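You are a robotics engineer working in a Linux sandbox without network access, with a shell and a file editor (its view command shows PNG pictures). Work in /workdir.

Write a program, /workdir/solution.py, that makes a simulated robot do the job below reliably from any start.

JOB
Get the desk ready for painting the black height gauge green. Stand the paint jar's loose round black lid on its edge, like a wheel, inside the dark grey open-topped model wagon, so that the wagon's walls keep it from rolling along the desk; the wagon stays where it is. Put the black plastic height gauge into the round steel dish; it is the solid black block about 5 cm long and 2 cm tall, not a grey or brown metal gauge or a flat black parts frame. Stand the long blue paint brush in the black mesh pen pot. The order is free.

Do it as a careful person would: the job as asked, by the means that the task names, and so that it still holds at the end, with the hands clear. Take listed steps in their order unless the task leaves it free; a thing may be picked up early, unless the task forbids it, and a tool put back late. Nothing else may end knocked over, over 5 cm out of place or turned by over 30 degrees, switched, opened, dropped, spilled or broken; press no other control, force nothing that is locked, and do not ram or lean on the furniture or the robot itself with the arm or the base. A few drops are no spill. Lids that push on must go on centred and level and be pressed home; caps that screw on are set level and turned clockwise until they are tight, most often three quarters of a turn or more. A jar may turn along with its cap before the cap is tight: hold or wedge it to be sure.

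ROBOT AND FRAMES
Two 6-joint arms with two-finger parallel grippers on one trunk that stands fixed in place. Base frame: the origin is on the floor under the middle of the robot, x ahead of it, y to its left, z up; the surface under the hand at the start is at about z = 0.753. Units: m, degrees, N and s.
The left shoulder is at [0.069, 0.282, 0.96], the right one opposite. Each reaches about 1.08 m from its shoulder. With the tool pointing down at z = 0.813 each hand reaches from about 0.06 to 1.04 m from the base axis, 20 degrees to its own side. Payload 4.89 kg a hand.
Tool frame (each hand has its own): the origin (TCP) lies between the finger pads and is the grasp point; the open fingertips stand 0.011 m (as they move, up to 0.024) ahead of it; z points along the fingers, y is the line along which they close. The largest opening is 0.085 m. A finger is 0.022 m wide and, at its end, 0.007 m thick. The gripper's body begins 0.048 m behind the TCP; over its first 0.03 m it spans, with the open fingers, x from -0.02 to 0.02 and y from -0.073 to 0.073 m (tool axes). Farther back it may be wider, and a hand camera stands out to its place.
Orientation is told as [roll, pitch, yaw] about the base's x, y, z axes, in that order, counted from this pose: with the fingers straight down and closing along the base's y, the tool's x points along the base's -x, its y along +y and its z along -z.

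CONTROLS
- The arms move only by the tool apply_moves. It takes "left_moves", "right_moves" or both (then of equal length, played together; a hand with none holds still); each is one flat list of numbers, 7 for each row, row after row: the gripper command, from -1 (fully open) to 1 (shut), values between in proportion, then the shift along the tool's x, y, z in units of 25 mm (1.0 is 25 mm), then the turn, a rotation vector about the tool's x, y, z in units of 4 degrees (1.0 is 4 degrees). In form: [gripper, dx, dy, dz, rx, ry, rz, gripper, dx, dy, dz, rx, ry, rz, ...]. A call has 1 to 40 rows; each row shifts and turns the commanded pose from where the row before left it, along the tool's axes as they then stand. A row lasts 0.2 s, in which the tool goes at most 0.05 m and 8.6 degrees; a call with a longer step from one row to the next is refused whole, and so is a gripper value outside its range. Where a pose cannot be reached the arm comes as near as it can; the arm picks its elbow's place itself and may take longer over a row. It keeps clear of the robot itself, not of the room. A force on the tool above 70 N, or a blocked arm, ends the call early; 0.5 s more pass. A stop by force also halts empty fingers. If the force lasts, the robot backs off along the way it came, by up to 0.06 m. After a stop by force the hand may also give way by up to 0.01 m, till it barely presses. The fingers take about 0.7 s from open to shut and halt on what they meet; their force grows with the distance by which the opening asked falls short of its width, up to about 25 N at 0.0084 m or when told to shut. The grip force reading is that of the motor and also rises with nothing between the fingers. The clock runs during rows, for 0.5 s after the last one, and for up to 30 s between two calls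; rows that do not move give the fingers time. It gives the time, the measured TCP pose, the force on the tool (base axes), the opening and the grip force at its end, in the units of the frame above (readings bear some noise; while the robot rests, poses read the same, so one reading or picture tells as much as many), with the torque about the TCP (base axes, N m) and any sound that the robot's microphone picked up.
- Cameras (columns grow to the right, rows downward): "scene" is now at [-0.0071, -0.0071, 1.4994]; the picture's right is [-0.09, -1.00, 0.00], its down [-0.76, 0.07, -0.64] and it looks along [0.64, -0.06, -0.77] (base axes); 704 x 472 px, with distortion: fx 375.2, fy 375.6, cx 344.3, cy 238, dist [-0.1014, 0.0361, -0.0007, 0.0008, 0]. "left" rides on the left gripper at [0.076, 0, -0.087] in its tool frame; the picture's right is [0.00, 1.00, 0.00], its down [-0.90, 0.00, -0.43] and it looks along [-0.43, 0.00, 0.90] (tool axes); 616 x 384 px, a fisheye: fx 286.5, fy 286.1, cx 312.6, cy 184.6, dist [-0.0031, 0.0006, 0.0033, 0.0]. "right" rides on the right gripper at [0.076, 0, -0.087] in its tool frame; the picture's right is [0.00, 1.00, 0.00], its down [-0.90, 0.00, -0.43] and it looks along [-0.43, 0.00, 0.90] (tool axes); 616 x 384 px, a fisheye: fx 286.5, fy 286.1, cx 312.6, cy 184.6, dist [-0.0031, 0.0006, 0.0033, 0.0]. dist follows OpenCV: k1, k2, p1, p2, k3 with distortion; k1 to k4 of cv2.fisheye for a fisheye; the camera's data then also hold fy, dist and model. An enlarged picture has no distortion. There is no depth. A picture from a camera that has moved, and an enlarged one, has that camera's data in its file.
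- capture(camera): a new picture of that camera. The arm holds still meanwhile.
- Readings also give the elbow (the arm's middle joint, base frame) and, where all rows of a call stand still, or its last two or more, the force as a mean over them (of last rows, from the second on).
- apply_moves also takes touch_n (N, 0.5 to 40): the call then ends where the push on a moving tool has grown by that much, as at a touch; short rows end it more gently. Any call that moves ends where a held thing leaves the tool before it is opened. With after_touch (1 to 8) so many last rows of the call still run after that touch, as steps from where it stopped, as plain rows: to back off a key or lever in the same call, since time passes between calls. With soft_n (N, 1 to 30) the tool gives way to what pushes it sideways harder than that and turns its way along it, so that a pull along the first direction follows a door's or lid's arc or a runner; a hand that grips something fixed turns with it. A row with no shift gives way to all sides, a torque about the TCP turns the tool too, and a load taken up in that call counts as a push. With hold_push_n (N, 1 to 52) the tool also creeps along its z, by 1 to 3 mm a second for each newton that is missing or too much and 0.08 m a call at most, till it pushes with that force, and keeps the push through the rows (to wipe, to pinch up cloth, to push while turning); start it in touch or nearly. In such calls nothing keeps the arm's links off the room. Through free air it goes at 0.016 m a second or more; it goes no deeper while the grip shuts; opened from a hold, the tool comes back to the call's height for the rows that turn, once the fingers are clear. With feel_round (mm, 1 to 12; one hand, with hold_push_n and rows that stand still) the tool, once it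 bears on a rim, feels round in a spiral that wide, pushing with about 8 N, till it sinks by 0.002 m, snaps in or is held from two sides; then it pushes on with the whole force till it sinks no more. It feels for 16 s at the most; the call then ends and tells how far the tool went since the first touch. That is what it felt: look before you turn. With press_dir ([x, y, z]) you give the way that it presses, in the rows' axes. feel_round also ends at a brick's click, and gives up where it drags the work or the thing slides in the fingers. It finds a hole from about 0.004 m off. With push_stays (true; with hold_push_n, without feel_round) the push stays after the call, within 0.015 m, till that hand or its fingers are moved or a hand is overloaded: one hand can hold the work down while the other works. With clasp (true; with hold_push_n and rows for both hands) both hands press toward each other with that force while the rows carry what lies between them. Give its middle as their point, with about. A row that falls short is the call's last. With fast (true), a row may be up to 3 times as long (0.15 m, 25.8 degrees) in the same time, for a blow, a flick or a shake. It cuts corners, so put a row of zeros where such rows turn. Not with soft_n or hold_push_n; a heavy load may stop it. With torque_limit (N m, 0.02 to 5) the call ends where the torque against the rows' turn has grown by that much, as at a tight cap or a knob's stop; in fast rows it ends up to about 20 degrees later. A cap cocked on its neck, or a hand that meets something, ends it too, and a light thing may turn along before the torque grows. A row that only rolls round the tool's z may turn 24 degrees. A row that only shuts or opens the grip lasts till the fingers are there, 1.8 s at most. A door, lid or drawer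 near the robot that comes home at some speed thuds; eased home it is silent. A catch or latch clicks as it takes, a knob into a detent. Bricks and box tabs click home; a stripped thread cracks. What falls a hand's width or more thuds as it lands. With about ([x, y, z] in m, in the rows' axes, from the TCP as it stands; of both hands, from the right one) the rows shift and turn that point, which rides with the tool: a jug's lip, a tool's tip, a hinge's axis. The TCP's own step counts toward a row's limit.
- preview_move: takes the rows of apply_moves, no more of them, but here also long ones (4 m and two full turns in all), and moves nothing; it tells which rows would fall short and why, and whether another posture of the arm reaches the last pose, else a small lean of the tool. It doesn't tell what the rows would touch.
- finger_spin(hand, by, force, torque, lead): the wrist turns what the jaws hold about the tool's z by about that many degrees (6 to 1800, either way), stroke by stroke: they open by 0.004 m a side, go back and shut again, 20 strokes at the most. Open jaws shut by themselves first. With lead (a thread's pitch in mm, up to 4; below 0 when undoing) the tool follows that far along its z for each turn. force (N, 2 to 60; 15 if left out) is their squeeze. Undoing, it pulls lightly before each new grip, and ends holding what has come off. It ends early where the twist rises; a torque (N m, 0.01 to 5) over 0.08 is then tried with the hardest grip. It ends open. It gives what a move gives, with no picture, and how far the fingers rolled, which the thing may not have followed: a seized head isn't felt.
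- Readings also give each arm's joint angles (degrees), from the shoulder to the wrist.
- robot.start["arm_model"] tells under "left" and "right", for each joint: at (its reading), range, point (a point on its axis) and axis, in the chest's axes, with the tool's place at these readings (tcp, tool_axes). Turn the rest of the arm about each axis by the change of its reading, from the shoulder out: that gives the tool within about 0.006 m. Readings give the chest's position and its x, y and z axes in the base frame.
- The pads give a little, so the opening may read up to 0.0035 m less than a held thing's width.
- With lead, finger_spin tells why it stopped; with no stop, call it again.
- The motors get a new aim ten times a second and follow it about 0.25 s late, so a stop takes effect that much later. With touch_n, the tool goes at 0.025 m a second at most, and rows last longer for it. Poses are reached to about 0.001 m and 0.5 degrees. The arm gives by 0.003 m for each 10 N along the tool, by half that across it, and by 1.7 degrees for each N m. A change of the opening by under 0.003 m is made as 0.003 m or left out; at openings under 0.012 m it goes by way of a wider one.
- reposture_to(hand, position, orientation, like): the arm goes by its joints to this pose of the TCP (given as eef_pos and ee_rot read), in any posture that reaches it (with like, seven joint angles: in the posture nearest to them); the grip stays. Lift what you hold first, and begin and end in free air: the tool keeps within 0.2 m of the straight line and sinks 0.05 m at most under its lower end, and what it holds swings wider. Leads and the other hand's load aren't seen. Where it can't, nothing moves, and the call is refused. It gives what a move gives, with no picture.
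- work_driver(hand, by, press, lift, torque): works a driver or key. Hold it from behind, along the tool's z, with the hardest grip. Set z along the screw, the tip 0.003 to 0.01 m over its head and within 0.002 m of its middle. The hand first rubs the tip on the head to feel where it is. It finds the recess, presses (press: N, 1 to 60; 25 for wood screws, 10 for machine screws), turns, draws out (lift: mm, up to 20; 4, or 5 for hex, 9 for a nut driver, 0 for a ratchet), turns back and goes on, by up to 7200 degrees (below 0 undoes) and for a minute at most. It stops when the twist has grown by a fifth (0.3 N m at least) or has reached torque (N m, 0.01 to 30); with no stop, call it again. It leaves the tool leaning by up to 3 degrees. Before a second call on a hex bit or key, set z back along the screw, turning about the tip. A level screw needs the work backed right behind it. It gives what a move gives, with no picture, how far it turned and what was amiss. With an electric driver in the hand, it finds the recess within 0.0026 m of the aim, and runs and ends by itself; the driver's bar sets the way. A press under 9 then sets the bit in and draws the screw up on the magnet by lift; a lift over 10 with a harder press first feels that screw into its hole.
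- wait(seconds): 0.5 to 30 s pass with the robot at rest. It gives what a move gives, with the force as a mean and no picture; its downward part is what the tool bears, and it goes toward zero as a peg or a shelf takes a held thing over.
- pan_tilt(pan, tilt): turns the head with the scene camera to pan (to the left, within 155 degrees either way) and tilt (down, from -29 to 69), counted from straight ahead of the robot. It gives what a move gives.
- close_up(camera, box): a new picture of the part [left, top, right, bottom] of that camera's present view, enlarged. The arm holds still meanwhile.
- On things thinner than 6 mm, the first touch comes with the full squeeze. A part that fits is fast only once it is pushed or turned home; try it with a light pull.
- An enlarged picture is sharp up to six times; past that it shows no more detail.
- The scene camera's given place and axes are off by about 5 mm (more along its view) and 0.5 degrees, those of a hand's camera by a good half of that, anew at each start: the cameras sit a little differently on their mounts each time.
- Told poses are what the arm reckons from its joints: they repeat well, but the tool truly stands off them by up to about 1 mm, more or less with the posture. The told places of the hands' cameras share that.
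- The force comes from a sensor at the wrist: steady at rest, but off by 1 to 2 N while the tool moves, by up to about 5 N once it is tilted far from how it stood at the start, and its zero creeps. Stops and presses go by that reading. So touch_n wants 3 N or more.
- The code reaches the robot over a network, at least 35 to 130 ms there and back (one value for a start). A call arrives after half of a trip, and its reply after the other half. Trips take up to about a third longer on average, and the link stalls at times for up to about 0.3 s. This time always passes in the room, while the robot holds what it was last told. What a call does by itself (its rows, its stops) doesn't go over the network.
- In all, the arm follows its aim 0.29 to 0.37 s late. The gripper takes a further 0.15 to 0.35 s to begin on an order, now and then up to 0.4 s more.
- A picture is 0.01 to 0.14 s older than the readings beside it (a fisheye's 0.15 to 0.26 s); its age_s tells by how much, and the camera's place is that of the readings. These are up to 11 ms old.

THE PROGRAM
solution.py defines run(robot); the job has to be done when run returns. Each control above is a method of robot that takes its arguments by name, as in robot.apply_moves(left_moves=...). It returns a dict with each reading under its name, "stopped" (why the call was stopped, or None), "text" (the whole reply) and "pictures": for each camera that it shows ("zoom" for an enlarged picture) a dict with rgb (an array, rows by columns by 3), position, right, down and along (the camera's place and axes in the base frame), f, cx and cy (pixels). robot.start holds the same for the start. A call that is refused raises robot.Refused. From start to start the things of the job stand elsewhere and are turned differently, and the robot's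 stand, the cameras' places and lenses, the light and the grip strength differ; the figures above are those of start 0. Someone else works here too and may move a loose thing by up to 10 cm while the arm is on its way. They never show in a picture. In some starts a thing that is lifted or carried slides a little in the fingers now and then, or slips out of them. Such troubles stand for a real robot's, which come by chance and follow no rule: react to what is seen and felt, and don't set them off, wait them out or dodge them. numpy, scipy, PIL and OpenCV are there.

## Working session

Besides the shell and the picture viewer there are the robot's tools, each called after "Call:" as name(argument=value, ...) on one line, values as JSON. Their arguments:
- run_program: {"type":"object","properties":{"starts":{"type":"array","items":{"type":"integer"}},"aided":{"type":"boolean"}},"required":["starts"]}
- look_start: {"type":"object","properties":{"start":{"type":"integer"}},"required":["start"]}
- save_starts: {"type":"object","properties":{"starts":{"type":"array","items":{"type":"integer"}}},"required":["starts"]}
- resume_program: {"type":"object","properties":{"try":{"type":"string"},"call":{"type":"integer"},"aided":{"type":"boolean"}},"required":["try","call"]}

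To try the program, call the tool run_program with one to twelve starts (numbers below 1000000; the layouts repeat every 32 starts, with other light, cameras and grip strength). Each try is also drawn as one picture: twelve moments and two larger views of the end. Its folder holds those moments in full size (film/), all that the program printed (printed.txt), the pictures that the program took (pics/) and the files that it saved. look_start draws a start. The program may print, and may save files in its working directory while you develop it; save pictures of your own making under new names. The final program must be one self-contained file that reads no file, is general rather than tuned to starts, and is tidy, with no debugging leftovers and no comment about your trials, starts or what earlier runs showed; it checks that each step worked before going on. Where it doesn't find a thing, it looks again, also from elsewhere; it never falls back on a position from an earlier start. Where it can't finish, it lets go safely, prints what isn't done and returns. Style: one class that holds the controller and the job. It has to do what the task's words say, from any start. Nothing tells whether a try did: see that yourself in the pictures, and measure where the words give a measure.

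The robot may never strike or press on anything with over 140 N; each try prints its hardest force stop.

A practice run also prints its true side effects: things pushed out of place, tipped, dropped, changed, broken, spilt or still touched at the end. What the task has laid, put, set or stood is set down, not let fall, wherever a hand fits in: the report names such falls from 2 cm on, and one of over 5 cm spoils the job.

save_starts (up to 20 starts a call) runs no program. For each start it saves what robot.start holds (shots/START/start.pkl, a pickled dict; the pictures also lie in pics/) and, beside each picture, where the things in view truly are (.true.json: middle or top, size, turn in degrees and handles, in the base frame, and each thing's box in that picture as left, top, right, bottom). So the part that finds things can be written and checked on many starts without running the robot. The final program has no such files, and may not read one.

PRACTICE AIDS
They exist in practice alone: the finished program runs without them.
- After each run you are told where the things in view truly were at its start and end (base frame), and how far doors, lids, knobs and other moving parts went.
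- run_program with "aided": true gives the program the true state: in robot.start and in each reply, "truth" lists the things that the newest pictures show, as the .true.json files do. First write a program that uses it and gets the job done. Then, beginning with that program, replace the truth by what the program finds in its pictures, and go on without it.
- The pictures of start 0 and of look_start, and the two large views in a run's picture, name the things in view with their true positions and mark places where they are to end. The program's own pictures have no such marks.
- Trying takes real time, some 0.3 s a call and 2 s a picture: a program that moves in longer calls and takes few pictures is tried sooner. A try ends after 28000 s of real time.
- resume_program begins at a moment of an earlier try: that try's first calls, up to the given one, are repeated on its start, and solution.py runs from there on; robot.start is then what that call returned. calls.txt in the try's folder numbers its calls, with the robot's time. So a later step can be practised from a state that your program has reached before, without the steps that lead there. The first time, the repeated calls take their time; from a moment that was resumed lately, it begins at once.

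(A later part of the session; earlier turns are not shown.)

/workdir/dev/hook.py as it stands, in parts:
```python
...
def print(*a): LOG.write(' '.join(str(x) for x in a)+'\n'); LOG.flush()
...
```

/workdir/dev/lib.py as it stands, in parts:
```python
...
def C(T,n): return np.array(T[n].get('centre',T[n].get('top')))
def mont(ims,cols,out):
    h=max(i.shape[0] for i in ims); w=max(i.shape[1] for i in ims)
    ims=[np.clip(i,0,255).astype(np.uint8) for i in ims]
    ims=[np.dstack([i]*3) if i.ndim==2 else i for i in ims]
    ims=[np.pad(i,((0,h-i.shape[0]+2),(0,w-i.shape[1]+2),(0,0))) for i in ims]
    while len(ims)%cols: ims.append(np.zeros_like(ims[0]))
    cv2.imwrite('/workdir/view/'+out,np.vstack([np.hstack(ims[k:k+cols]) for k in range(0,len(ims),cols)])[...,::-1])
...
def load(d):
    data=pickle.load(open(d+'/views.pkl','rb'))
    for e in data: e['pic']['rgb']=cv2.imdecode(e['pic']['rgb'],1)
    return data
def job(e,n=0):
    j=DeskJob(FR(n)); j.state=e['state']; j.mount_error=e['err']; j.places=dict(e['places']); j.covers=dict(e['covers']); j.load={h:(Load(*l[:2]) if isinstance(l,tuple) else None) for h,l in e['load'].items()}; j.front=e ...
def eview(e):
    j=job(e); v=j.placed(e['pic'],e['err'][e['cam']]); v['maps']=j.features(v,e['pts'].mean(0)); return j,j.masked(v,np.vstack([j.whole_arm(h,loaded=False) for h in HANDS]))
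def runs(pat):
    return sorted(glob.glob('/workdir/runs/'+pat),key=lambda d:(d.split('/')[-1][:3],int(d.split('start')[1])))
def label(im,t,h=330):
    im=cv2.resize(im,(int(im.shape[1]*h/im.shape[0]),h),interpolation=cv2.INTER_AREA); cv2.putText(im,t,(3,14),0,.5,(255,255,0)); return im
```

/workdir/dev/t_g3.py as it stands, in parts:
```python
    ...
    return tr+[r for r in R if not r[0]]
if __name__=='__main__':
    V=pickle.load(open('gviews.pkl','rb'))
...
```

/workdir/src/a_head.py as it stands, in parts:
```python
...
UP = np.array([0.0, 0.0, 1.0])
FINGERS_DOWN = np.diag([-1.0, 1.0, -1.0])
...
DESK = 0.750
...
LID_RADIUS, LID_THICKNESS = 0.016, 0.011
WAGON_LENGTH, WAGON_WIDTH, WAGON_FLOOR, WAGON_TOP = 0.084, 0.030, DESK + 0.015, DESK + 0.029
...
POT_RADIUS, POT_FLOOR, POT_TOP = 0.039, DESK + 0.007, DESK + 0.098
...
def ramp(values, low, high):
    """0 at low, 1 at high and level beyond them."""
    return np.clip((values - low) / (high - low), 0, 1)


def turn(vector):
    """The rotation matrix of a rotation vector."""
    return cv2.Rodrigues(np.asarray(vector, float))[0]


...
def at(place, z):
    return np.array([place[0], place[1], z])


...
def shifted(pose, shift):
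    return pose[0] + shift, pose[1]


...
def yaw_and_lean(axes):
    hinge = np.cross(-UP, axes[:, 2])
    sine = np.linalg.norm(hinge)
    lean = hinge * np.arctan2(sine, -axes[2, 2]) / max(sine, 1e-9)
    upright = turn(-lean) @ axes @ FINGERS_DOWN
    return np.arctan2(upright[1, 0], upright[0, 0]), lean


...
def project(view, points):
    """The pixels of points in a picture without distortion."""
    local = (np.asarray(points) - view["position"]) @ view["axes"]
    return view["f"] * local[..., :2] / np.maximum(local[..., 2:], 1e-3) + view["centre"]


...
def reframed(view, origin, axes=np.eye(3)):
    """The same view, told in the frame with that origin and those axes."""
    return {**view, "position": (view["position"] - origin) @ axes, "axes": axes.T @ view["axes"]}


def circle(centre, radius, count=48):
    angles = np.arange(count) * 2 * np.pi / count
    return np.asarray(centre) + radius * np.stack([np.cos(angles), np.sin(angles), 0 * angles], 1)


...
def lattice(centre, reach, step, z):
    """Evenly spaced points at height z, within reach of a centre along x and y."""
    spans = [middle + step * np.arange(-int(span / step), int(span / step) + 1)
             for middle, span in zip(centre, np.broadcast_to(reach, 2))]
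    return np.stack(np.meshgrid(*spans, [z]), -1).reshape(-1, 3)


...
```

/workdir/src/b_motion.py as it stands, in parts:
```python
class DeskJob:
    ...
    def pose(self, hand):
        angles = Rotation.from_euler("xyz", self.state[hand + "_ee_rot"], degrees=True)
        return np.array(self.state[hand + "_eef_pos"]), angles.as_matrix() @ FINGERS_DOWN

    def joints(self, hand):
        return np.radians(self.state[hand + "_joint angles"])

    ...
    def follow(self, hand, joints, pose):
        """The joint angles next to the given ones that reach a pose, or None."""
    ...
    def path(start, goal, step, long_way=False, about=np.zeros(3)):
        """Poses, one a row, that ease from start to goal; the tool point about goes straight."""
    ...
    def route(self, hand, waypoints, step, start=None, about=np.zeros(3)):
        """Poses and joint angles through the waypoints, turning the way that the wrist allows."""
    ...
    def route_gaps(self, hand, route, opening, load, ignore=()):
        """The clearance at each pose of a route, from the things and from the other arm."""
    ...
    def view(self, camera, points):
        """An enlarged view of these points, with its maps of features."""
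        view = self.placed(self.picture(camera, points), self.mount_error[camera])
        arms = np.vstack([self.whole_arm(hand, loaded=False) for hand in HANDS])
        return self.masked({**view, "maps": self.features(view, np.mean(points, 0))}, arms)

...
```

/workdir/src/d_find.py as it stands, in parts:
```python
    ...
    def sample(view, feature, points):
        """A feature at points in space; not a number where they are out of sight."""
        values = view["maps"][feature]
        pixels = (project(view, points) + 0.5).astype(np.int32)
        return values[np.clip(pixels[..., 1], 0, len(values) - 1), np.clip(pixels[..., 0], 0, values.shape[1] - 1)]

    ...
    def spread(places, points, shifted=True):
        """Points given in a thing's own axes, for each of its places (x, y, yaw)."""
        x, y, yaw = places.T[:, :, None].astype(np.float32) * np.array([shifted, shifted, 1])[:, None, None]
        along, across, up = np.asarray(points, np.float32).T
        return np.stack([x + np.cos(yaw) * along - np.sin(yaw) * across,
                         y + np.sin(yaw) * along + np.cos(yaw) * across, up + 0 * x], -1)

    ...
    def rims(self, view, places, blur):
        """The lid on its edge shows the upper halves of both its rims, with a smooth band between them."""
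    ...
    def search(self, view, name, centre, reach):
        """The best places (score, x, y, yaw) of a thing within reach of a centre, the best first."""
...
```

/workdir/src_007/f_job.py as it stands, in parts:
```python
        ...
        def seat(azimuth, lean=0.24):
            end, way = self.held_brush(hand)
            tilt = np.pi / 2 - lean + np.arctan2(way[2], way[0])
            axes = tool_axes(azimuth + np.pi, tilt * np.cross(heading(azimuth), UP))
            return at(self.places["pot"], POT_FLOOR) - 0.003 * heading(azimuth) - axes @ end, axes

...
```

```bash
cd /workdir/dev && cat > t_p.py <<'EOF'
from lib import *
for name in sys.argv[1:]:
    d='/workdir/runs/'+name; data=load(d); n=int(name.split('start')[1])
    e=[e for e in data if 'stow_brush' in e['stack'] and e['cam']=='scene' and e['load']['left']][-1]
    j=job(e,n); h='left'; print(name,e['call'],np.degrees(j.joints(h)),j.pose(h)[0], j.robot.start['arm_model'][h]['range'])
    over=j.pose(h); seat=shifted(over,-(POT_TOP+0.022-POT_FLOOR)*UP); back=(seat[0]-0.05*seat[1][:,2],seat[1])
    q=j.joints(h)
    for p in j.path(over,seat,0.01)+j.path(seat,back,0.008):
        q2=j.follow(h,q,p)
        if q2 is None: print('  no follow',p[0],np.degrees(q)); break
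        q=q2
    print('  end',np.degrees(q),back[0],np.degrees(yaw_and_lean(back[1])[0]),np.degrees(yaw_and_lean(back[1])[1]))
    j.state=dict(j.state); j.state[h+'_eef_pos']=back[0]; j.state[h+'_ee_rot']=Rotation.from_matrix(back[1]@FINGERS_DOWN).as_euler('xyz',degrees=True); j.state[h+'_joint angles']=np.degrees(q); j.load[h]=None; j.opening[h]=0.034
    goal=np.array([0.42,0.4,1.2]),FINGERS_DOWN
    print('  here',j.route_gaps(h,([back],[q]),0.034,None))
    for z in (None,0,0.03,0.1):
        w=[goal] if z is None else [shifted(back,(1.2+z-back[0][2])*UP),shifted(goal,z*UP),goal]
        r=j.route(h,w,0.045); print('  ',z,r and np.round(j.route_gaps(h,r,0.034,None)[:8],3))
EOF
python3 t_p.py 013_start35 013_start32 013_start39
```

```text
013_start35 365 [-43.1  16.6   0.  137.6 186.2  16.7 123.3] [0.612  0.4355 1.0081] [[-170.0, 170.0], [-95.0, 112.0], [0.0, 0.0], [2.0, 164.0], [-66.0, 273.0], [-170.0, 170.0], [-175.0, 175.0]]
  no follow [0.5819 0.4589 0.9047] [-47.9302  31.2856   0.     142.1668 189.6995  14.6556 106.8872]
  end [-47.9302  31.2856   0.     142.1668 189.6995  14.6556 106.8872] [0.5737 0.4653 0.9073] 142.21005841135232 [-46.6408 -59.8793   0.    ]
  here [0.0434]
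   None [0.048 0.057 0.067 0.077 0.088 0.1   0.112 0.124]
   0 None
   0.03 None
   0.1 None
013_start32 376 [-39.7   7.5   0.  154.5 194.4  16.4 123.5] [0.5231 0.328  1.0047] [[-170.0, 170.0], [-95.0, 112.0], [0.0, 0.0], [2.0, 164.0], [-66.0, 273.0], [-170.0, 170.0], [-175.0, 175.0]]
  no follow [0.5049 0.3441 0.8977] [-43.4596  37.6506   0.     157.7084 215.6897  14.6394 110.9047]
  end [-43.4596  37.6506   0.     157.7084 215.6897  14.6394 110.9047] [0.4867 0.3601 0.9036] 138.5568200929564 [-50.3861 -57.1638   0.    ]
  here [0.0398]
   None None
   0 None
   0.03 None
   0.1 None
013_start39 378 [-37.5  20.8   0.  132.8 191.7  17.8 129.5] [0.6384 0.4048 1.0092] [[-170.0, 170.0], [-95.0, 112.0], [0.0, 0.0], [2.0, 164.0], [-66.0, 273.0], [-170.0, 170.0], [-175.0, 175.0]]
  end [-44.5996  31.0012   0.     139.3699 186.9174  14.5036 107.1052] [0.6019 0.4368 0.9082] 138.8434615522035 [-50.1324 -57.2536   0.    ]
  here [0.0444]
   None [0.049 0.058 0.068 0.079 0.09  0.102 0.114 0.127]
   0 [0.065 0.107 0.149 0.19  0.232 0.274 0.315 0.336]
   0.03 [0.064 0.105 0.145 0.185 0.225 0.266 0.306 0.346]
   0.1 [0.066 0.11  0.153 0.197 0.24  0.284 0.327 0.371]
```

```bash
cd /workdir/dev && cat > t_l.py <<'EOF'
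from lib import *
out=[]
for d in runs('01[0-3]_start*'):
    if not os.path.exists(d+'/views.pkl'): continue
    data=load(d)
    for e in data:
        if 'sees_lid_stowed' in e['stack']:
            t=e['truth']['green paint lid']; out.append((d.split('/')[-1],e))
            j,v=eview(e); wagon=j.places['wagon']
            spots = j.spread(wagon[None], lattice((0, 0), (WAGON_LENGTH / 2 - 0.014, 0.008), 0.001, 0))[0]
            places = np.vstack([spots * [1, 1, 0] + [0, 0, wagon[2] + yaw] for yaw in np.linspace(-0.3, 0.3, 7)])
            s = j.rims(reframed(v, (WAGON_FLOOR - DESK) * UP), places, 0.0012)
            print(d.split('/')[-1][:3]+'_'+d.split('start')[1],e['call'],e['cam'],'%.2f'%s.max(),t['centre'][2],t['tilt'],end=' | ')
    print()
pickle.dump(out,open('lidchecks.pkl','wb'))
EOF
python3 t_l.py
```

```text
010_1 736 scene 0.74 0.781 90 | 
010_2 79 scene 0.80 0.781 90 | 010_2 197 scene 0.81 0.781 90 | 
010_6 80 scene 0.68 0.781 90 | 010_6 145 scene 0.66 0.781 90 | 
010_11 87 scene 0.47 0.781 90 | 010_11 90 left 0.65 0.781 90 | 010_11 191 scene 0.49 0.781 90 | 010_11 194 left 0.70 0.781 90 | 
010_12 83 scene 0.77 0.781 90 | 010_12 162 scene 0.77 0.781 90 | 
010_13 81 scene 0.54 0.781 90 | 010_13 146 scene 0.58 0.781 90 | 
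010_14 97 scene 0.65 0.781 90 | 010_14 216 scene 0.65 0.781 90 | 
010_15 777 scene 0.35 0.778 31 | 010_15 779 scene 0.36 0.778 31 | 010_15 781 scene 0.33 0.778 31 | 010_15 783 scene 0.36 0.778 31 | 010_15 785 scene 0.36 0.778 31 | 010_15 787 scene 0.37 0.778 31 | 010_15 1275 scene 0.37 0.778 31 | 010_15 1278 left 0.31 0.778 31 | 
010_16 84 scene 0.70 0.781 90 | 010_16 167 scene 0.69 0.781 90 | 
010_17 79 scene 0.68 0.781 90 | 010_17 143 scene 0.70 0.781 90 | 
010_18 81 scene 0.70 0.781 90 | 010_18 146 scene 0.69 0.781 90 | 
010_19 81 scene 0.66 0.781 90 | 010_19 345 scene 0.63 0.781 90 | 010_19 641 scene 0.65 0.781 90 | 
012_0 80 scene 0.81 0.781 90 | 012_0 254 scene 0.85 0.781 90 | 012_0 376 scene 0.82 0.781 90 | 
012_3 89 scene 0.74 0.781 90 | 012_3 236 scene 0.76 0.781 90 | 012_3 334 scene 0.75 0.781 90 | 
012_4 120 scene 0.73 0.781 90 | 012_4 349 scene 0.75 0.781 90 | 012_4 447 scene 0.73 0.781 90 | 
012_5 80 scene 0.31 0.755 0 | 012_5 83 left 0.47 0.755 0 | 012_5 129 scene 0.32 0.755 180 | 012_5 132 left 0.48 0.755 180 | 012_5 239 scene 0.87 0.781 90 | 012_5 453 scene 0.86 0.781 90 | 012_5 552 scene 0.87 0.781 90 | 
012_7 120 scene 0.91 0.781 90 | 012_7 331 scene 0.92 0.781 90 | 
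012_8 76 scene 0.28 0.755 180 | 012_8 79 left 0.47 0.755 180 | 012_8 116 scene 0.71 0.781 90 | 012_8 200 scene 0.70 0.781 90 | 
012_9 80 scene 0.64 0.781 90 | 012_9 315 scene 0.63 0.781 90 | 012_9 413 scene 0.65 0.781 90 | 
012_10 84 scene 0.82 0.781 90 | 012_10 182 scene 0.81 0.781 90 | 
013_32 89 scene 0.28 0.755 0 | 013_32 92 left 0.23 0.755 0 | 
013_35 90 scene 0.42 0.778 32 | 013_35 93 left 0.43 0.778 32 | 
013_36 117 scene 0.72 0.781 90 | 013_36 415 scene 0.72 0.781 90 | 013_36 641 scene 0.72 0.781 90 | 
013_39 120 scene 0.46 0.778 148 | 013_39 123 left 0.43 0.778 148 | 
013_41 92 scene 0.55 0.778 148 | 013_41 268 scene 0.59 0.778 148 | 
013_44 90 scene 0.68 0.755 180 | 013_44 330 scene 0.69 0.755 180 | 
```

```bash
cd /workdir/dev && cat > t_l2.py <<'EOF'
from lib import *
L=pickle.load(open('lidchecks.pkl','rb'))
want=[('010_start11',87),('010_start11',90),('010_start13',81),('010_start15',1275),('010_start15',1278),('013_start35',90),('013_start35',93),('013_start39',120),('013_start39',123),('013_start41',92),('013_start44',90),('013_start32',92)]
ims=[]
for w in want:
    for n,e in L:
        if (n,e['call'])==w: ims.append(label(e['pic']['rgb'],'%s %d %s'%(n,e['call'],e['cam']),300))
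mont(ims,4,'s.png')
EOF
python3 t_l2.py
```

```text
(no output)
```

View /workdir/view/s.png

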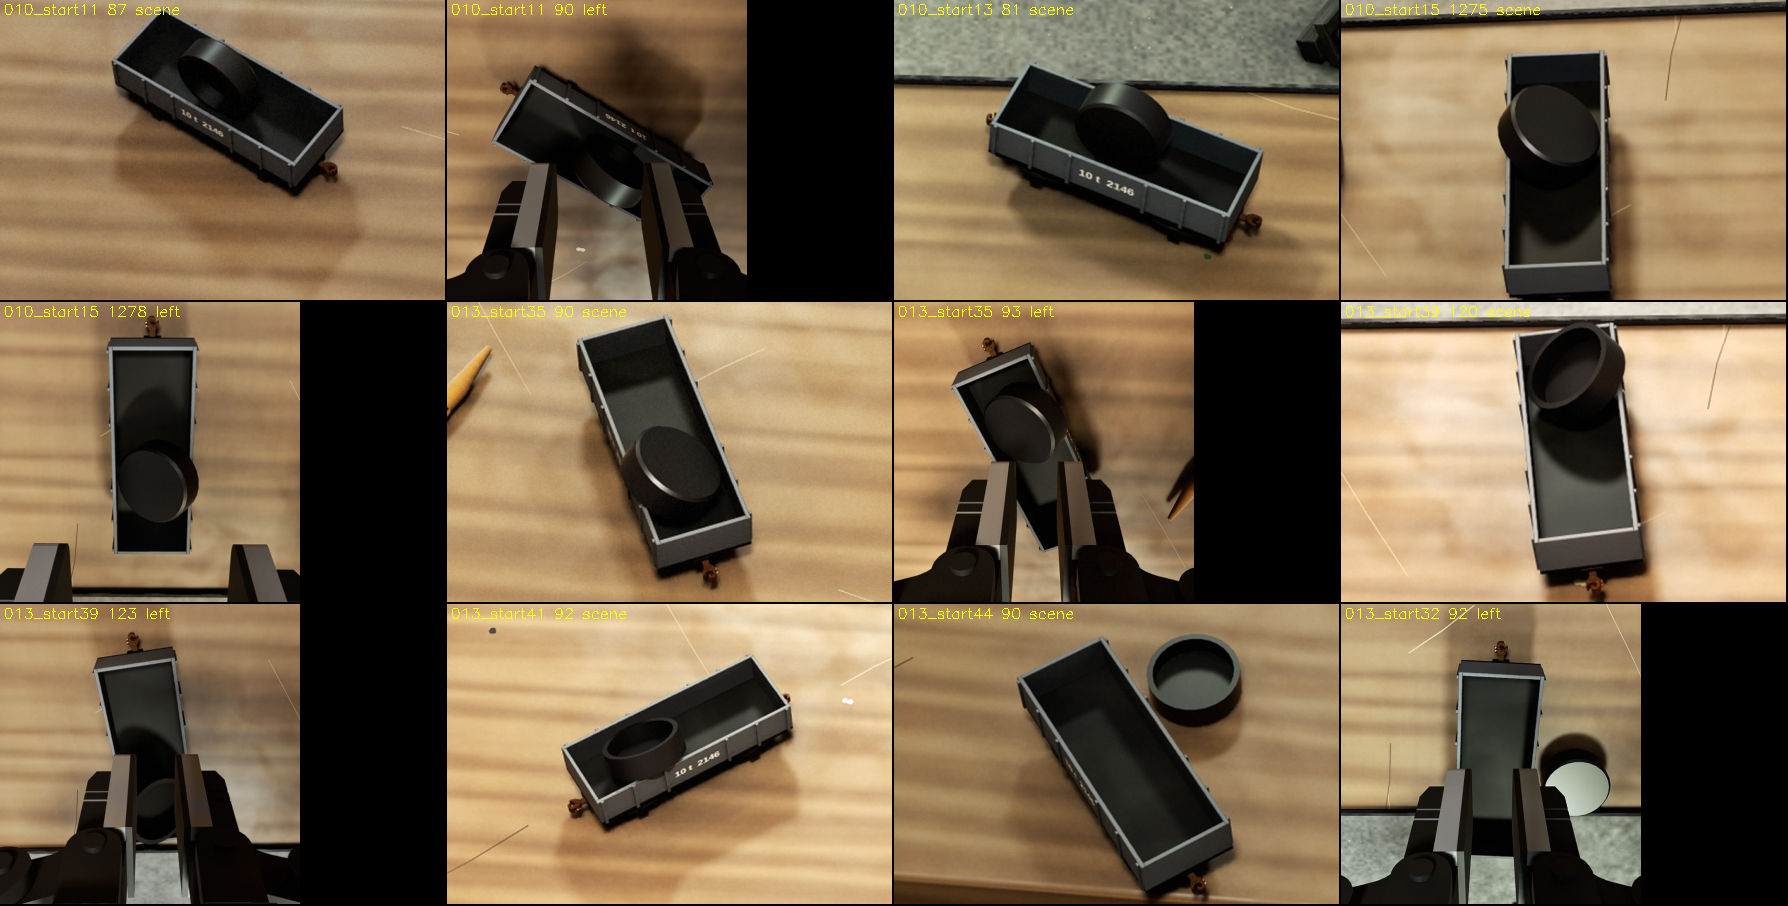

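```bash
cd /workdir/dev && cat > t_l3.py <<'EOF'
from lib import *
L=pickle.load(open('lidchecks.pkl','rb')); seen=set()
for n,e in L:
    t=e['truth']['green paint lid']; w=e['truth']['open wagon floor']
    if t['tilt'] in (0,180) or n in seen: continue
    seen.add(n)
    if t['tilt']!=90 or len(seen)<4:
        loc=turn(-np.radians(w['yaw'])*UP)@(np.array(t['centre'])-C(e['truth'],'open wagon floor'))
        print(n,np.round(loc*1e3,1),{k:v for k,v in t.items() if k not in('name','box')},w['yaw'],np.degrees(e['places']['wagon'][2]).round())
print(w)
EOF
python3 t_l3.py
```

```text
010_start1 [-1.  2. 16.] {'centre': [0.551, 0.17, 0.781], 'size': [0.032, 0.032, 0.011], 'yaw': -1.0, 'tilt': 90, 'foot_top_z': [0.759, 0.803]} -1.0 -1.0
010_start2 [-2.  0. 16.] {'centre': [0.485, 0.132, 0.781], 'size': [0.032, 0.032, 0.011], 'yaw': 1.0, 'tilt': 90, 'foot_top_z': [0.76, 0.802]} -180.0 1.0
010_start6 [ 0.  0. 16.] {'centre': [0.554, 0.02, 0.781], 'size': [0.032, 0.032, 0.011], 'yaw': 84.0, 'tilt': 90, 'foot_top_z': [0.76, 0.802]} 83.0 84.0
010_start15 [10.  2. 13.] {'centre': [0.562, 0.068, 0.778], 'size': [0.032, 0.032, 0.011], 'yaw': 3.0, 'tilt': 31, 'foot_top_z': [0.765, 0.791]} 0.0 11.0
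013_start35 [-18.5   2.4  13. ] {'centre': [0.479, 0.069, 0.778], 'size': [0.032, 0.032, 0.011], 'yaw': -52.0, 'tilt': 32, 'foot_top_z': [0.763, 0.793]} 23.0 23.0
013_start39 [-24.9   2.5  13. ] {'centre': [0.638, 0.121, 0.778], 'size': [0.032, 0.032, 0.011], 'yaw': 84.0, 'tilt': 148, 'foot_top_z': [0.763, 0.793]} -172.0 8.0
013_start41 [-16.1  -2.4  13. ] {'centre': [0.478, 0.147, 0.778], 'size': [0.032, 0.032, 0.011], 'yaw': -27.0, 'tilt': 148, 'foot_top_z': [0.762, 0.794]} -56.0 125.0
{'name': 'open wagon floor', 'top': [0.458, 0.16, 0.765], 'size': [0.082, 0.028], 'yaw': -143.0}
```

```bash
cd /workdir/dev && cat > t_l4.py <<'EOF'
from lib import *
L=pickle.load(open('lidchecks.pkl','rb')); seen=set()
def parts(j,view,middles,axles):
    first=np.cross(axles,[0,1,0.3]); first/=np.linalg.norm(first,axis=1,keepdims=True)
    first=np.cross(axles,UP); first/=np.linalg.norm(first,axis=1,keepdims=True)
    spokes=circle(np.zeros(3),1.0,28)[:,:2]@np.stack([first,np.cross(axles,first)],1)
    middles,axles=middles[:,None],axles[:,None]
    sight=view['position']-middles
    across=np.cross(np.cross(spokes,axles),sight); across*=0.0012/np.linalg.norm(across,axis=-1,keepdims=True)
    def rim(side):
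        arc=middles+LID_RADIUS*spokes+side*LID_THICKNESS/2*axles
        shown=(arc[...,2]>WAGON_TOP-0.002)&(((spokes*sight).sum(-1)>0)|(side*(axles*sight).sum(-1)>0))
        light,warm=(np.abs(j.sample(view,f,arc+across)-j.sample(view,f,arc-across)) for f in('light','warm'))
        c=np.minimum(light/0.4+warm/0.2,1)
        return np.nansum(c*shown,-1),shown.sum(-1)
    a,b,c=rim(-1),rim(1),rim(0)
    rims=(a[0]+b[0])/(a[1]+b[1])-0.8*c[0]/np.maximum(c[1],1)
    tops=lattice((0,0),(0.04,0),0.002,WAGON_TOP); tops=np.vstack([tops+[0,s*0.0145,0] for s in(-1,1)]); inward=-np.sign(tops)*[0,1,0]
    line=np.max([j.sample(view,'light',tops+inward*d)-j.sample(view,'light',tops+inward*(d+0.002)) for d in(-0.001,0,0.001)],0)
    gaps=np.nan_to_num(1-2*ramp(line,0.15,0.55))
    rays=view['position']-tops; rays/=np.linalg.norm(rays,axis=1,keepdims=True)
    hidden=False
    for length in np.arange(0.002,0.035,0.003):
        off=tops+length*rays-middles; depth=(off*axles).sum(-1)
        hidden=hidden|(abs(depth)<LID_THICKNESS/2)&((off**2).sum(-1)-depth**2<LID_RADIUS**2)
    return rims,hidden@gaps/14,gaps
up=np.array([[x,y,WAGON_FLOOR+LID_RADIUS,-np.sin(a),np.cos(a),0] for x in np.arange(-0.026,0.0261,0.001) for y in np.arange(-0.008,0.0081,0.001) for a in np.arange(-0.5,0.51,0.1)])
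le=np.array([[x,s*y,WAGON_FLOOR+0.013,0,-s*0.53,0.848] for x in np.arange(-0.026,0.0261,0.001) for y in (0.0014,0.0024,0.0034) for s in(-1,1)])
if __name__=='__main__':
  for n,e in L:
    if (n,e['cam'],e['truth']['green paint lid']['tilt']) in seen: continue
    t=e['truth']['green paint lid']; seen.add((n,e['cam'],t['tilt']))
    j,v=eview(e); w=j.places['wagon']; m=j.search(v,'wagon',w,0.01)[0]; w=np.array(m[1:])
    v=reframed(v,at(w,0),turn(w[2]*UP)); out=''
    for H in(up,le):
        r,g,gaps=parts(j,v,H[:,:3],H[:,3:]); k=(r+0.4*g).argmax(); out+='  %.2f (r %.2f g %.2f) x%3.0f'%(r[k]+0.4*g[k],r[k],g[k],H[k,0]*1e3)
    print('%-7s %-5s %-7s w%.2f'%(n.replace('start',''),e['cam'],{90:'up',0:'empty',180:'empty'}.get(t['tilt'],'LEAN'),m[0]),out,'gaps',(gaps>0).sum())
EOF
time python3 t_l4.py | sort -k3,3 -k2,2
```

```text
010_15  left  LEAN    w0.88   0.50 (r 0.50 g 0.00) x 23  0.62 (r 0.56 g 0.15) x 13 gaps 6
013_35  left  LEAN    w0.74   0.55 (r 0.43 g 0.29) x-23  0.71 (r 0.45 g 0.65) x-17 gaps 10
013_39  left  LEAN    w0.66   0.48 (r 0.48 g 0.00) x-23  0.22 (r 0.30 g -0.21) x  0 gaps 1
012_5   left  empty   w0.83   0.45 (r 0.45 g 0.00) x-26  0.14 (r 0.14 g 0.00) x 24 gaps 0
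012_5   left  empty   w0.98   0.52 (r 0.52 g 0.00) x  5  0.15 (r 0.41 g -0.64) x -9 gaps 0
012_8   left  empty   w0.94   0.37 (r 0.37 g 0.00) x -1  0.14 (r 0.20 g -0.14) x-18 gaps 0
013_32  left  empty   w0.75   0.40 (r 0.40 g 0.00) x-26  0.14 (r 0.14 g 0.00) x  2 gaps 0
010_11  left  up      w0.92   0.49 (r 0.42 g 0.15) x  5  0.22 (r 0.33 g -0.29) x  7 gaps 6
010_15  scene LEAN    w0.80   0.51 (r 0.34 g 0.43) x -8  0.73 (r 0.67 g 0.16) x-10 gaps 25
013_35  scene LEAN    w0.91   0.56 (r 0.42 g 0.35) x-22  0.91 (r 0.68 g 0.57) x-18 gaps 9
013_39  scene LEAN    w0.83   0.65 (r 0.39 g 0.64) x 12  1.01 (r 0.75 g 0.63) x 21 gaps 10
013_41  scene LEAN    w0.90   0.63 (r 0.63 g 0.00) x 18  0.95 (r 0.74 g 0.52) x 17 gaps 8
012_5   scene empty   w0.94   0.39 (r 0.39 g 0.00) x-26  -0.11 (r 0.18 g -0.71) x 26 gaps 0
012_5   scene empty   w0.95   0.40 (r 0.40 g 0.00) x  0  -0.08 (r 0.20 g -0.71) x 26 gaps 0
012_8   scene empty   w0.95   0.30 (r 0.30 g 0.00) x 24  0.08 (r 0.34 g -0.64) x 25 gaps 0
013_32  scene empty   w0.83   0.50 (r 0.50 g 0.00) x -8  -0.04 (r 0.24 g -0.71) x -3 gaps 0
013_44  scene empty   w0.87   0.67 (r 0.67 g 0.00) x  0  -0.00 (r 0.37 g -0.93) x 24 gaps 0
010_1   scene up      w0.89   0.80 (r 0.80 g 0.00) x-16  0.16 (r 0.42 g -0.64) x -1 gaps 0
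010_2   scene up      w0.93   0.85 (r 0.85 g 0.00) x -9  0.10 (r 0.35 g -0.64) x-15 gaps 0
010_6   scene up      w0.88   0.96 (r 0.64 g 0.79) x -2  0.47 (r 0.27 g 0.50) x -5 gaps 11
012_0   scene up      w0.88   0.85 (r 0.85 g 0.00) x -4  0.09 (r 0.28 g -0.49) x  3 gaps 0
012_3   scene up      w0.89   0.73 (r 0.73 g 0.00) x-25  0.08 (r 0.34 g -0.64) x  1 gaps 0
012_4   scene up      w0.93   0.72 (r 0.72 g 0.00) x -1  0.14 (r 0.42 g -0.71) x-25 gaps 0
012_5   scene up      w0.87   0.86 (r 0.86 g 0.00) x -2  0.02 (r 0.31 g -0.71) x 26 gaps 0
012_7   scene up      w0.84   0.89 (r 0.89 g 0.00) x-10  -0.08 (r 0.21 g -0.71) x-24 gaps 0
012_8   scene up      w0.90   0.87 (r 0.70 g 0.41) x -3  0.23 (r 0.52 g -0.71) x-16 gaps 6
012_9   scene up      w0.89   0.93 (r 0.67 g 0.64) x  1  0.58 (r 0.41 g 0.43) x  3 gaps 11
010_11  scene up      w0.47   0.87 (r 0.61 g 0.65) x  4  0.64 (r 0.45 g 0.47) x 20 gaps 57
010_12  scene up      w0.92   0.82 (r 0.82 g 0.00) x  1  0.14 (r 0.40 g -0.64) x-17 gaps 0
010_13  scene up      w0.84   0.87 (r 0.55 g 0.80) x  2  0.63 (r 0.40 g 0.59) x  0 gaps 13
010_14  scene up      w0.84   1.03 (r 0.66 g 0.93) x -1  0.64 (r 0.29 g 0.86) x  1 gaps 13
010_16  scene up      w0.88   0.77 (r 0.77 g 0.00) x  3  0.28 (r 0.53 g -0.64) x-11 gaps 0
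010_17  scene up      w0.92   0.88 (r 0.62 g 0.64) x -1  0.42 (r 0.33 g 0.23) x  0 gaps 9
010_18  scene up      w0.85   1.00 (r 0.66 g 0.85) x  0  0.76 (r 0.50 g 0.65) x  2 gaps 12
010_19  scene up      w0.90   0.87 (r 0.64 g 0.57) x  1  0.36 (r 0.25 g 0.29) x  0 gaps 9
012_10  scene up      w0.93   0.81 (r 0.81 g 0.00) x -1  0.04 (r 0.30 g -0.64) x-19 gaps 0
013_36  scene up      w0.90   0.66 (r 0.61 g 0.13) x -9  0.20 (r 0.46 g -0.64) x-25 gaps 3
real	0m35.264s
user	0m38.300s
sys	0m0.604s
```

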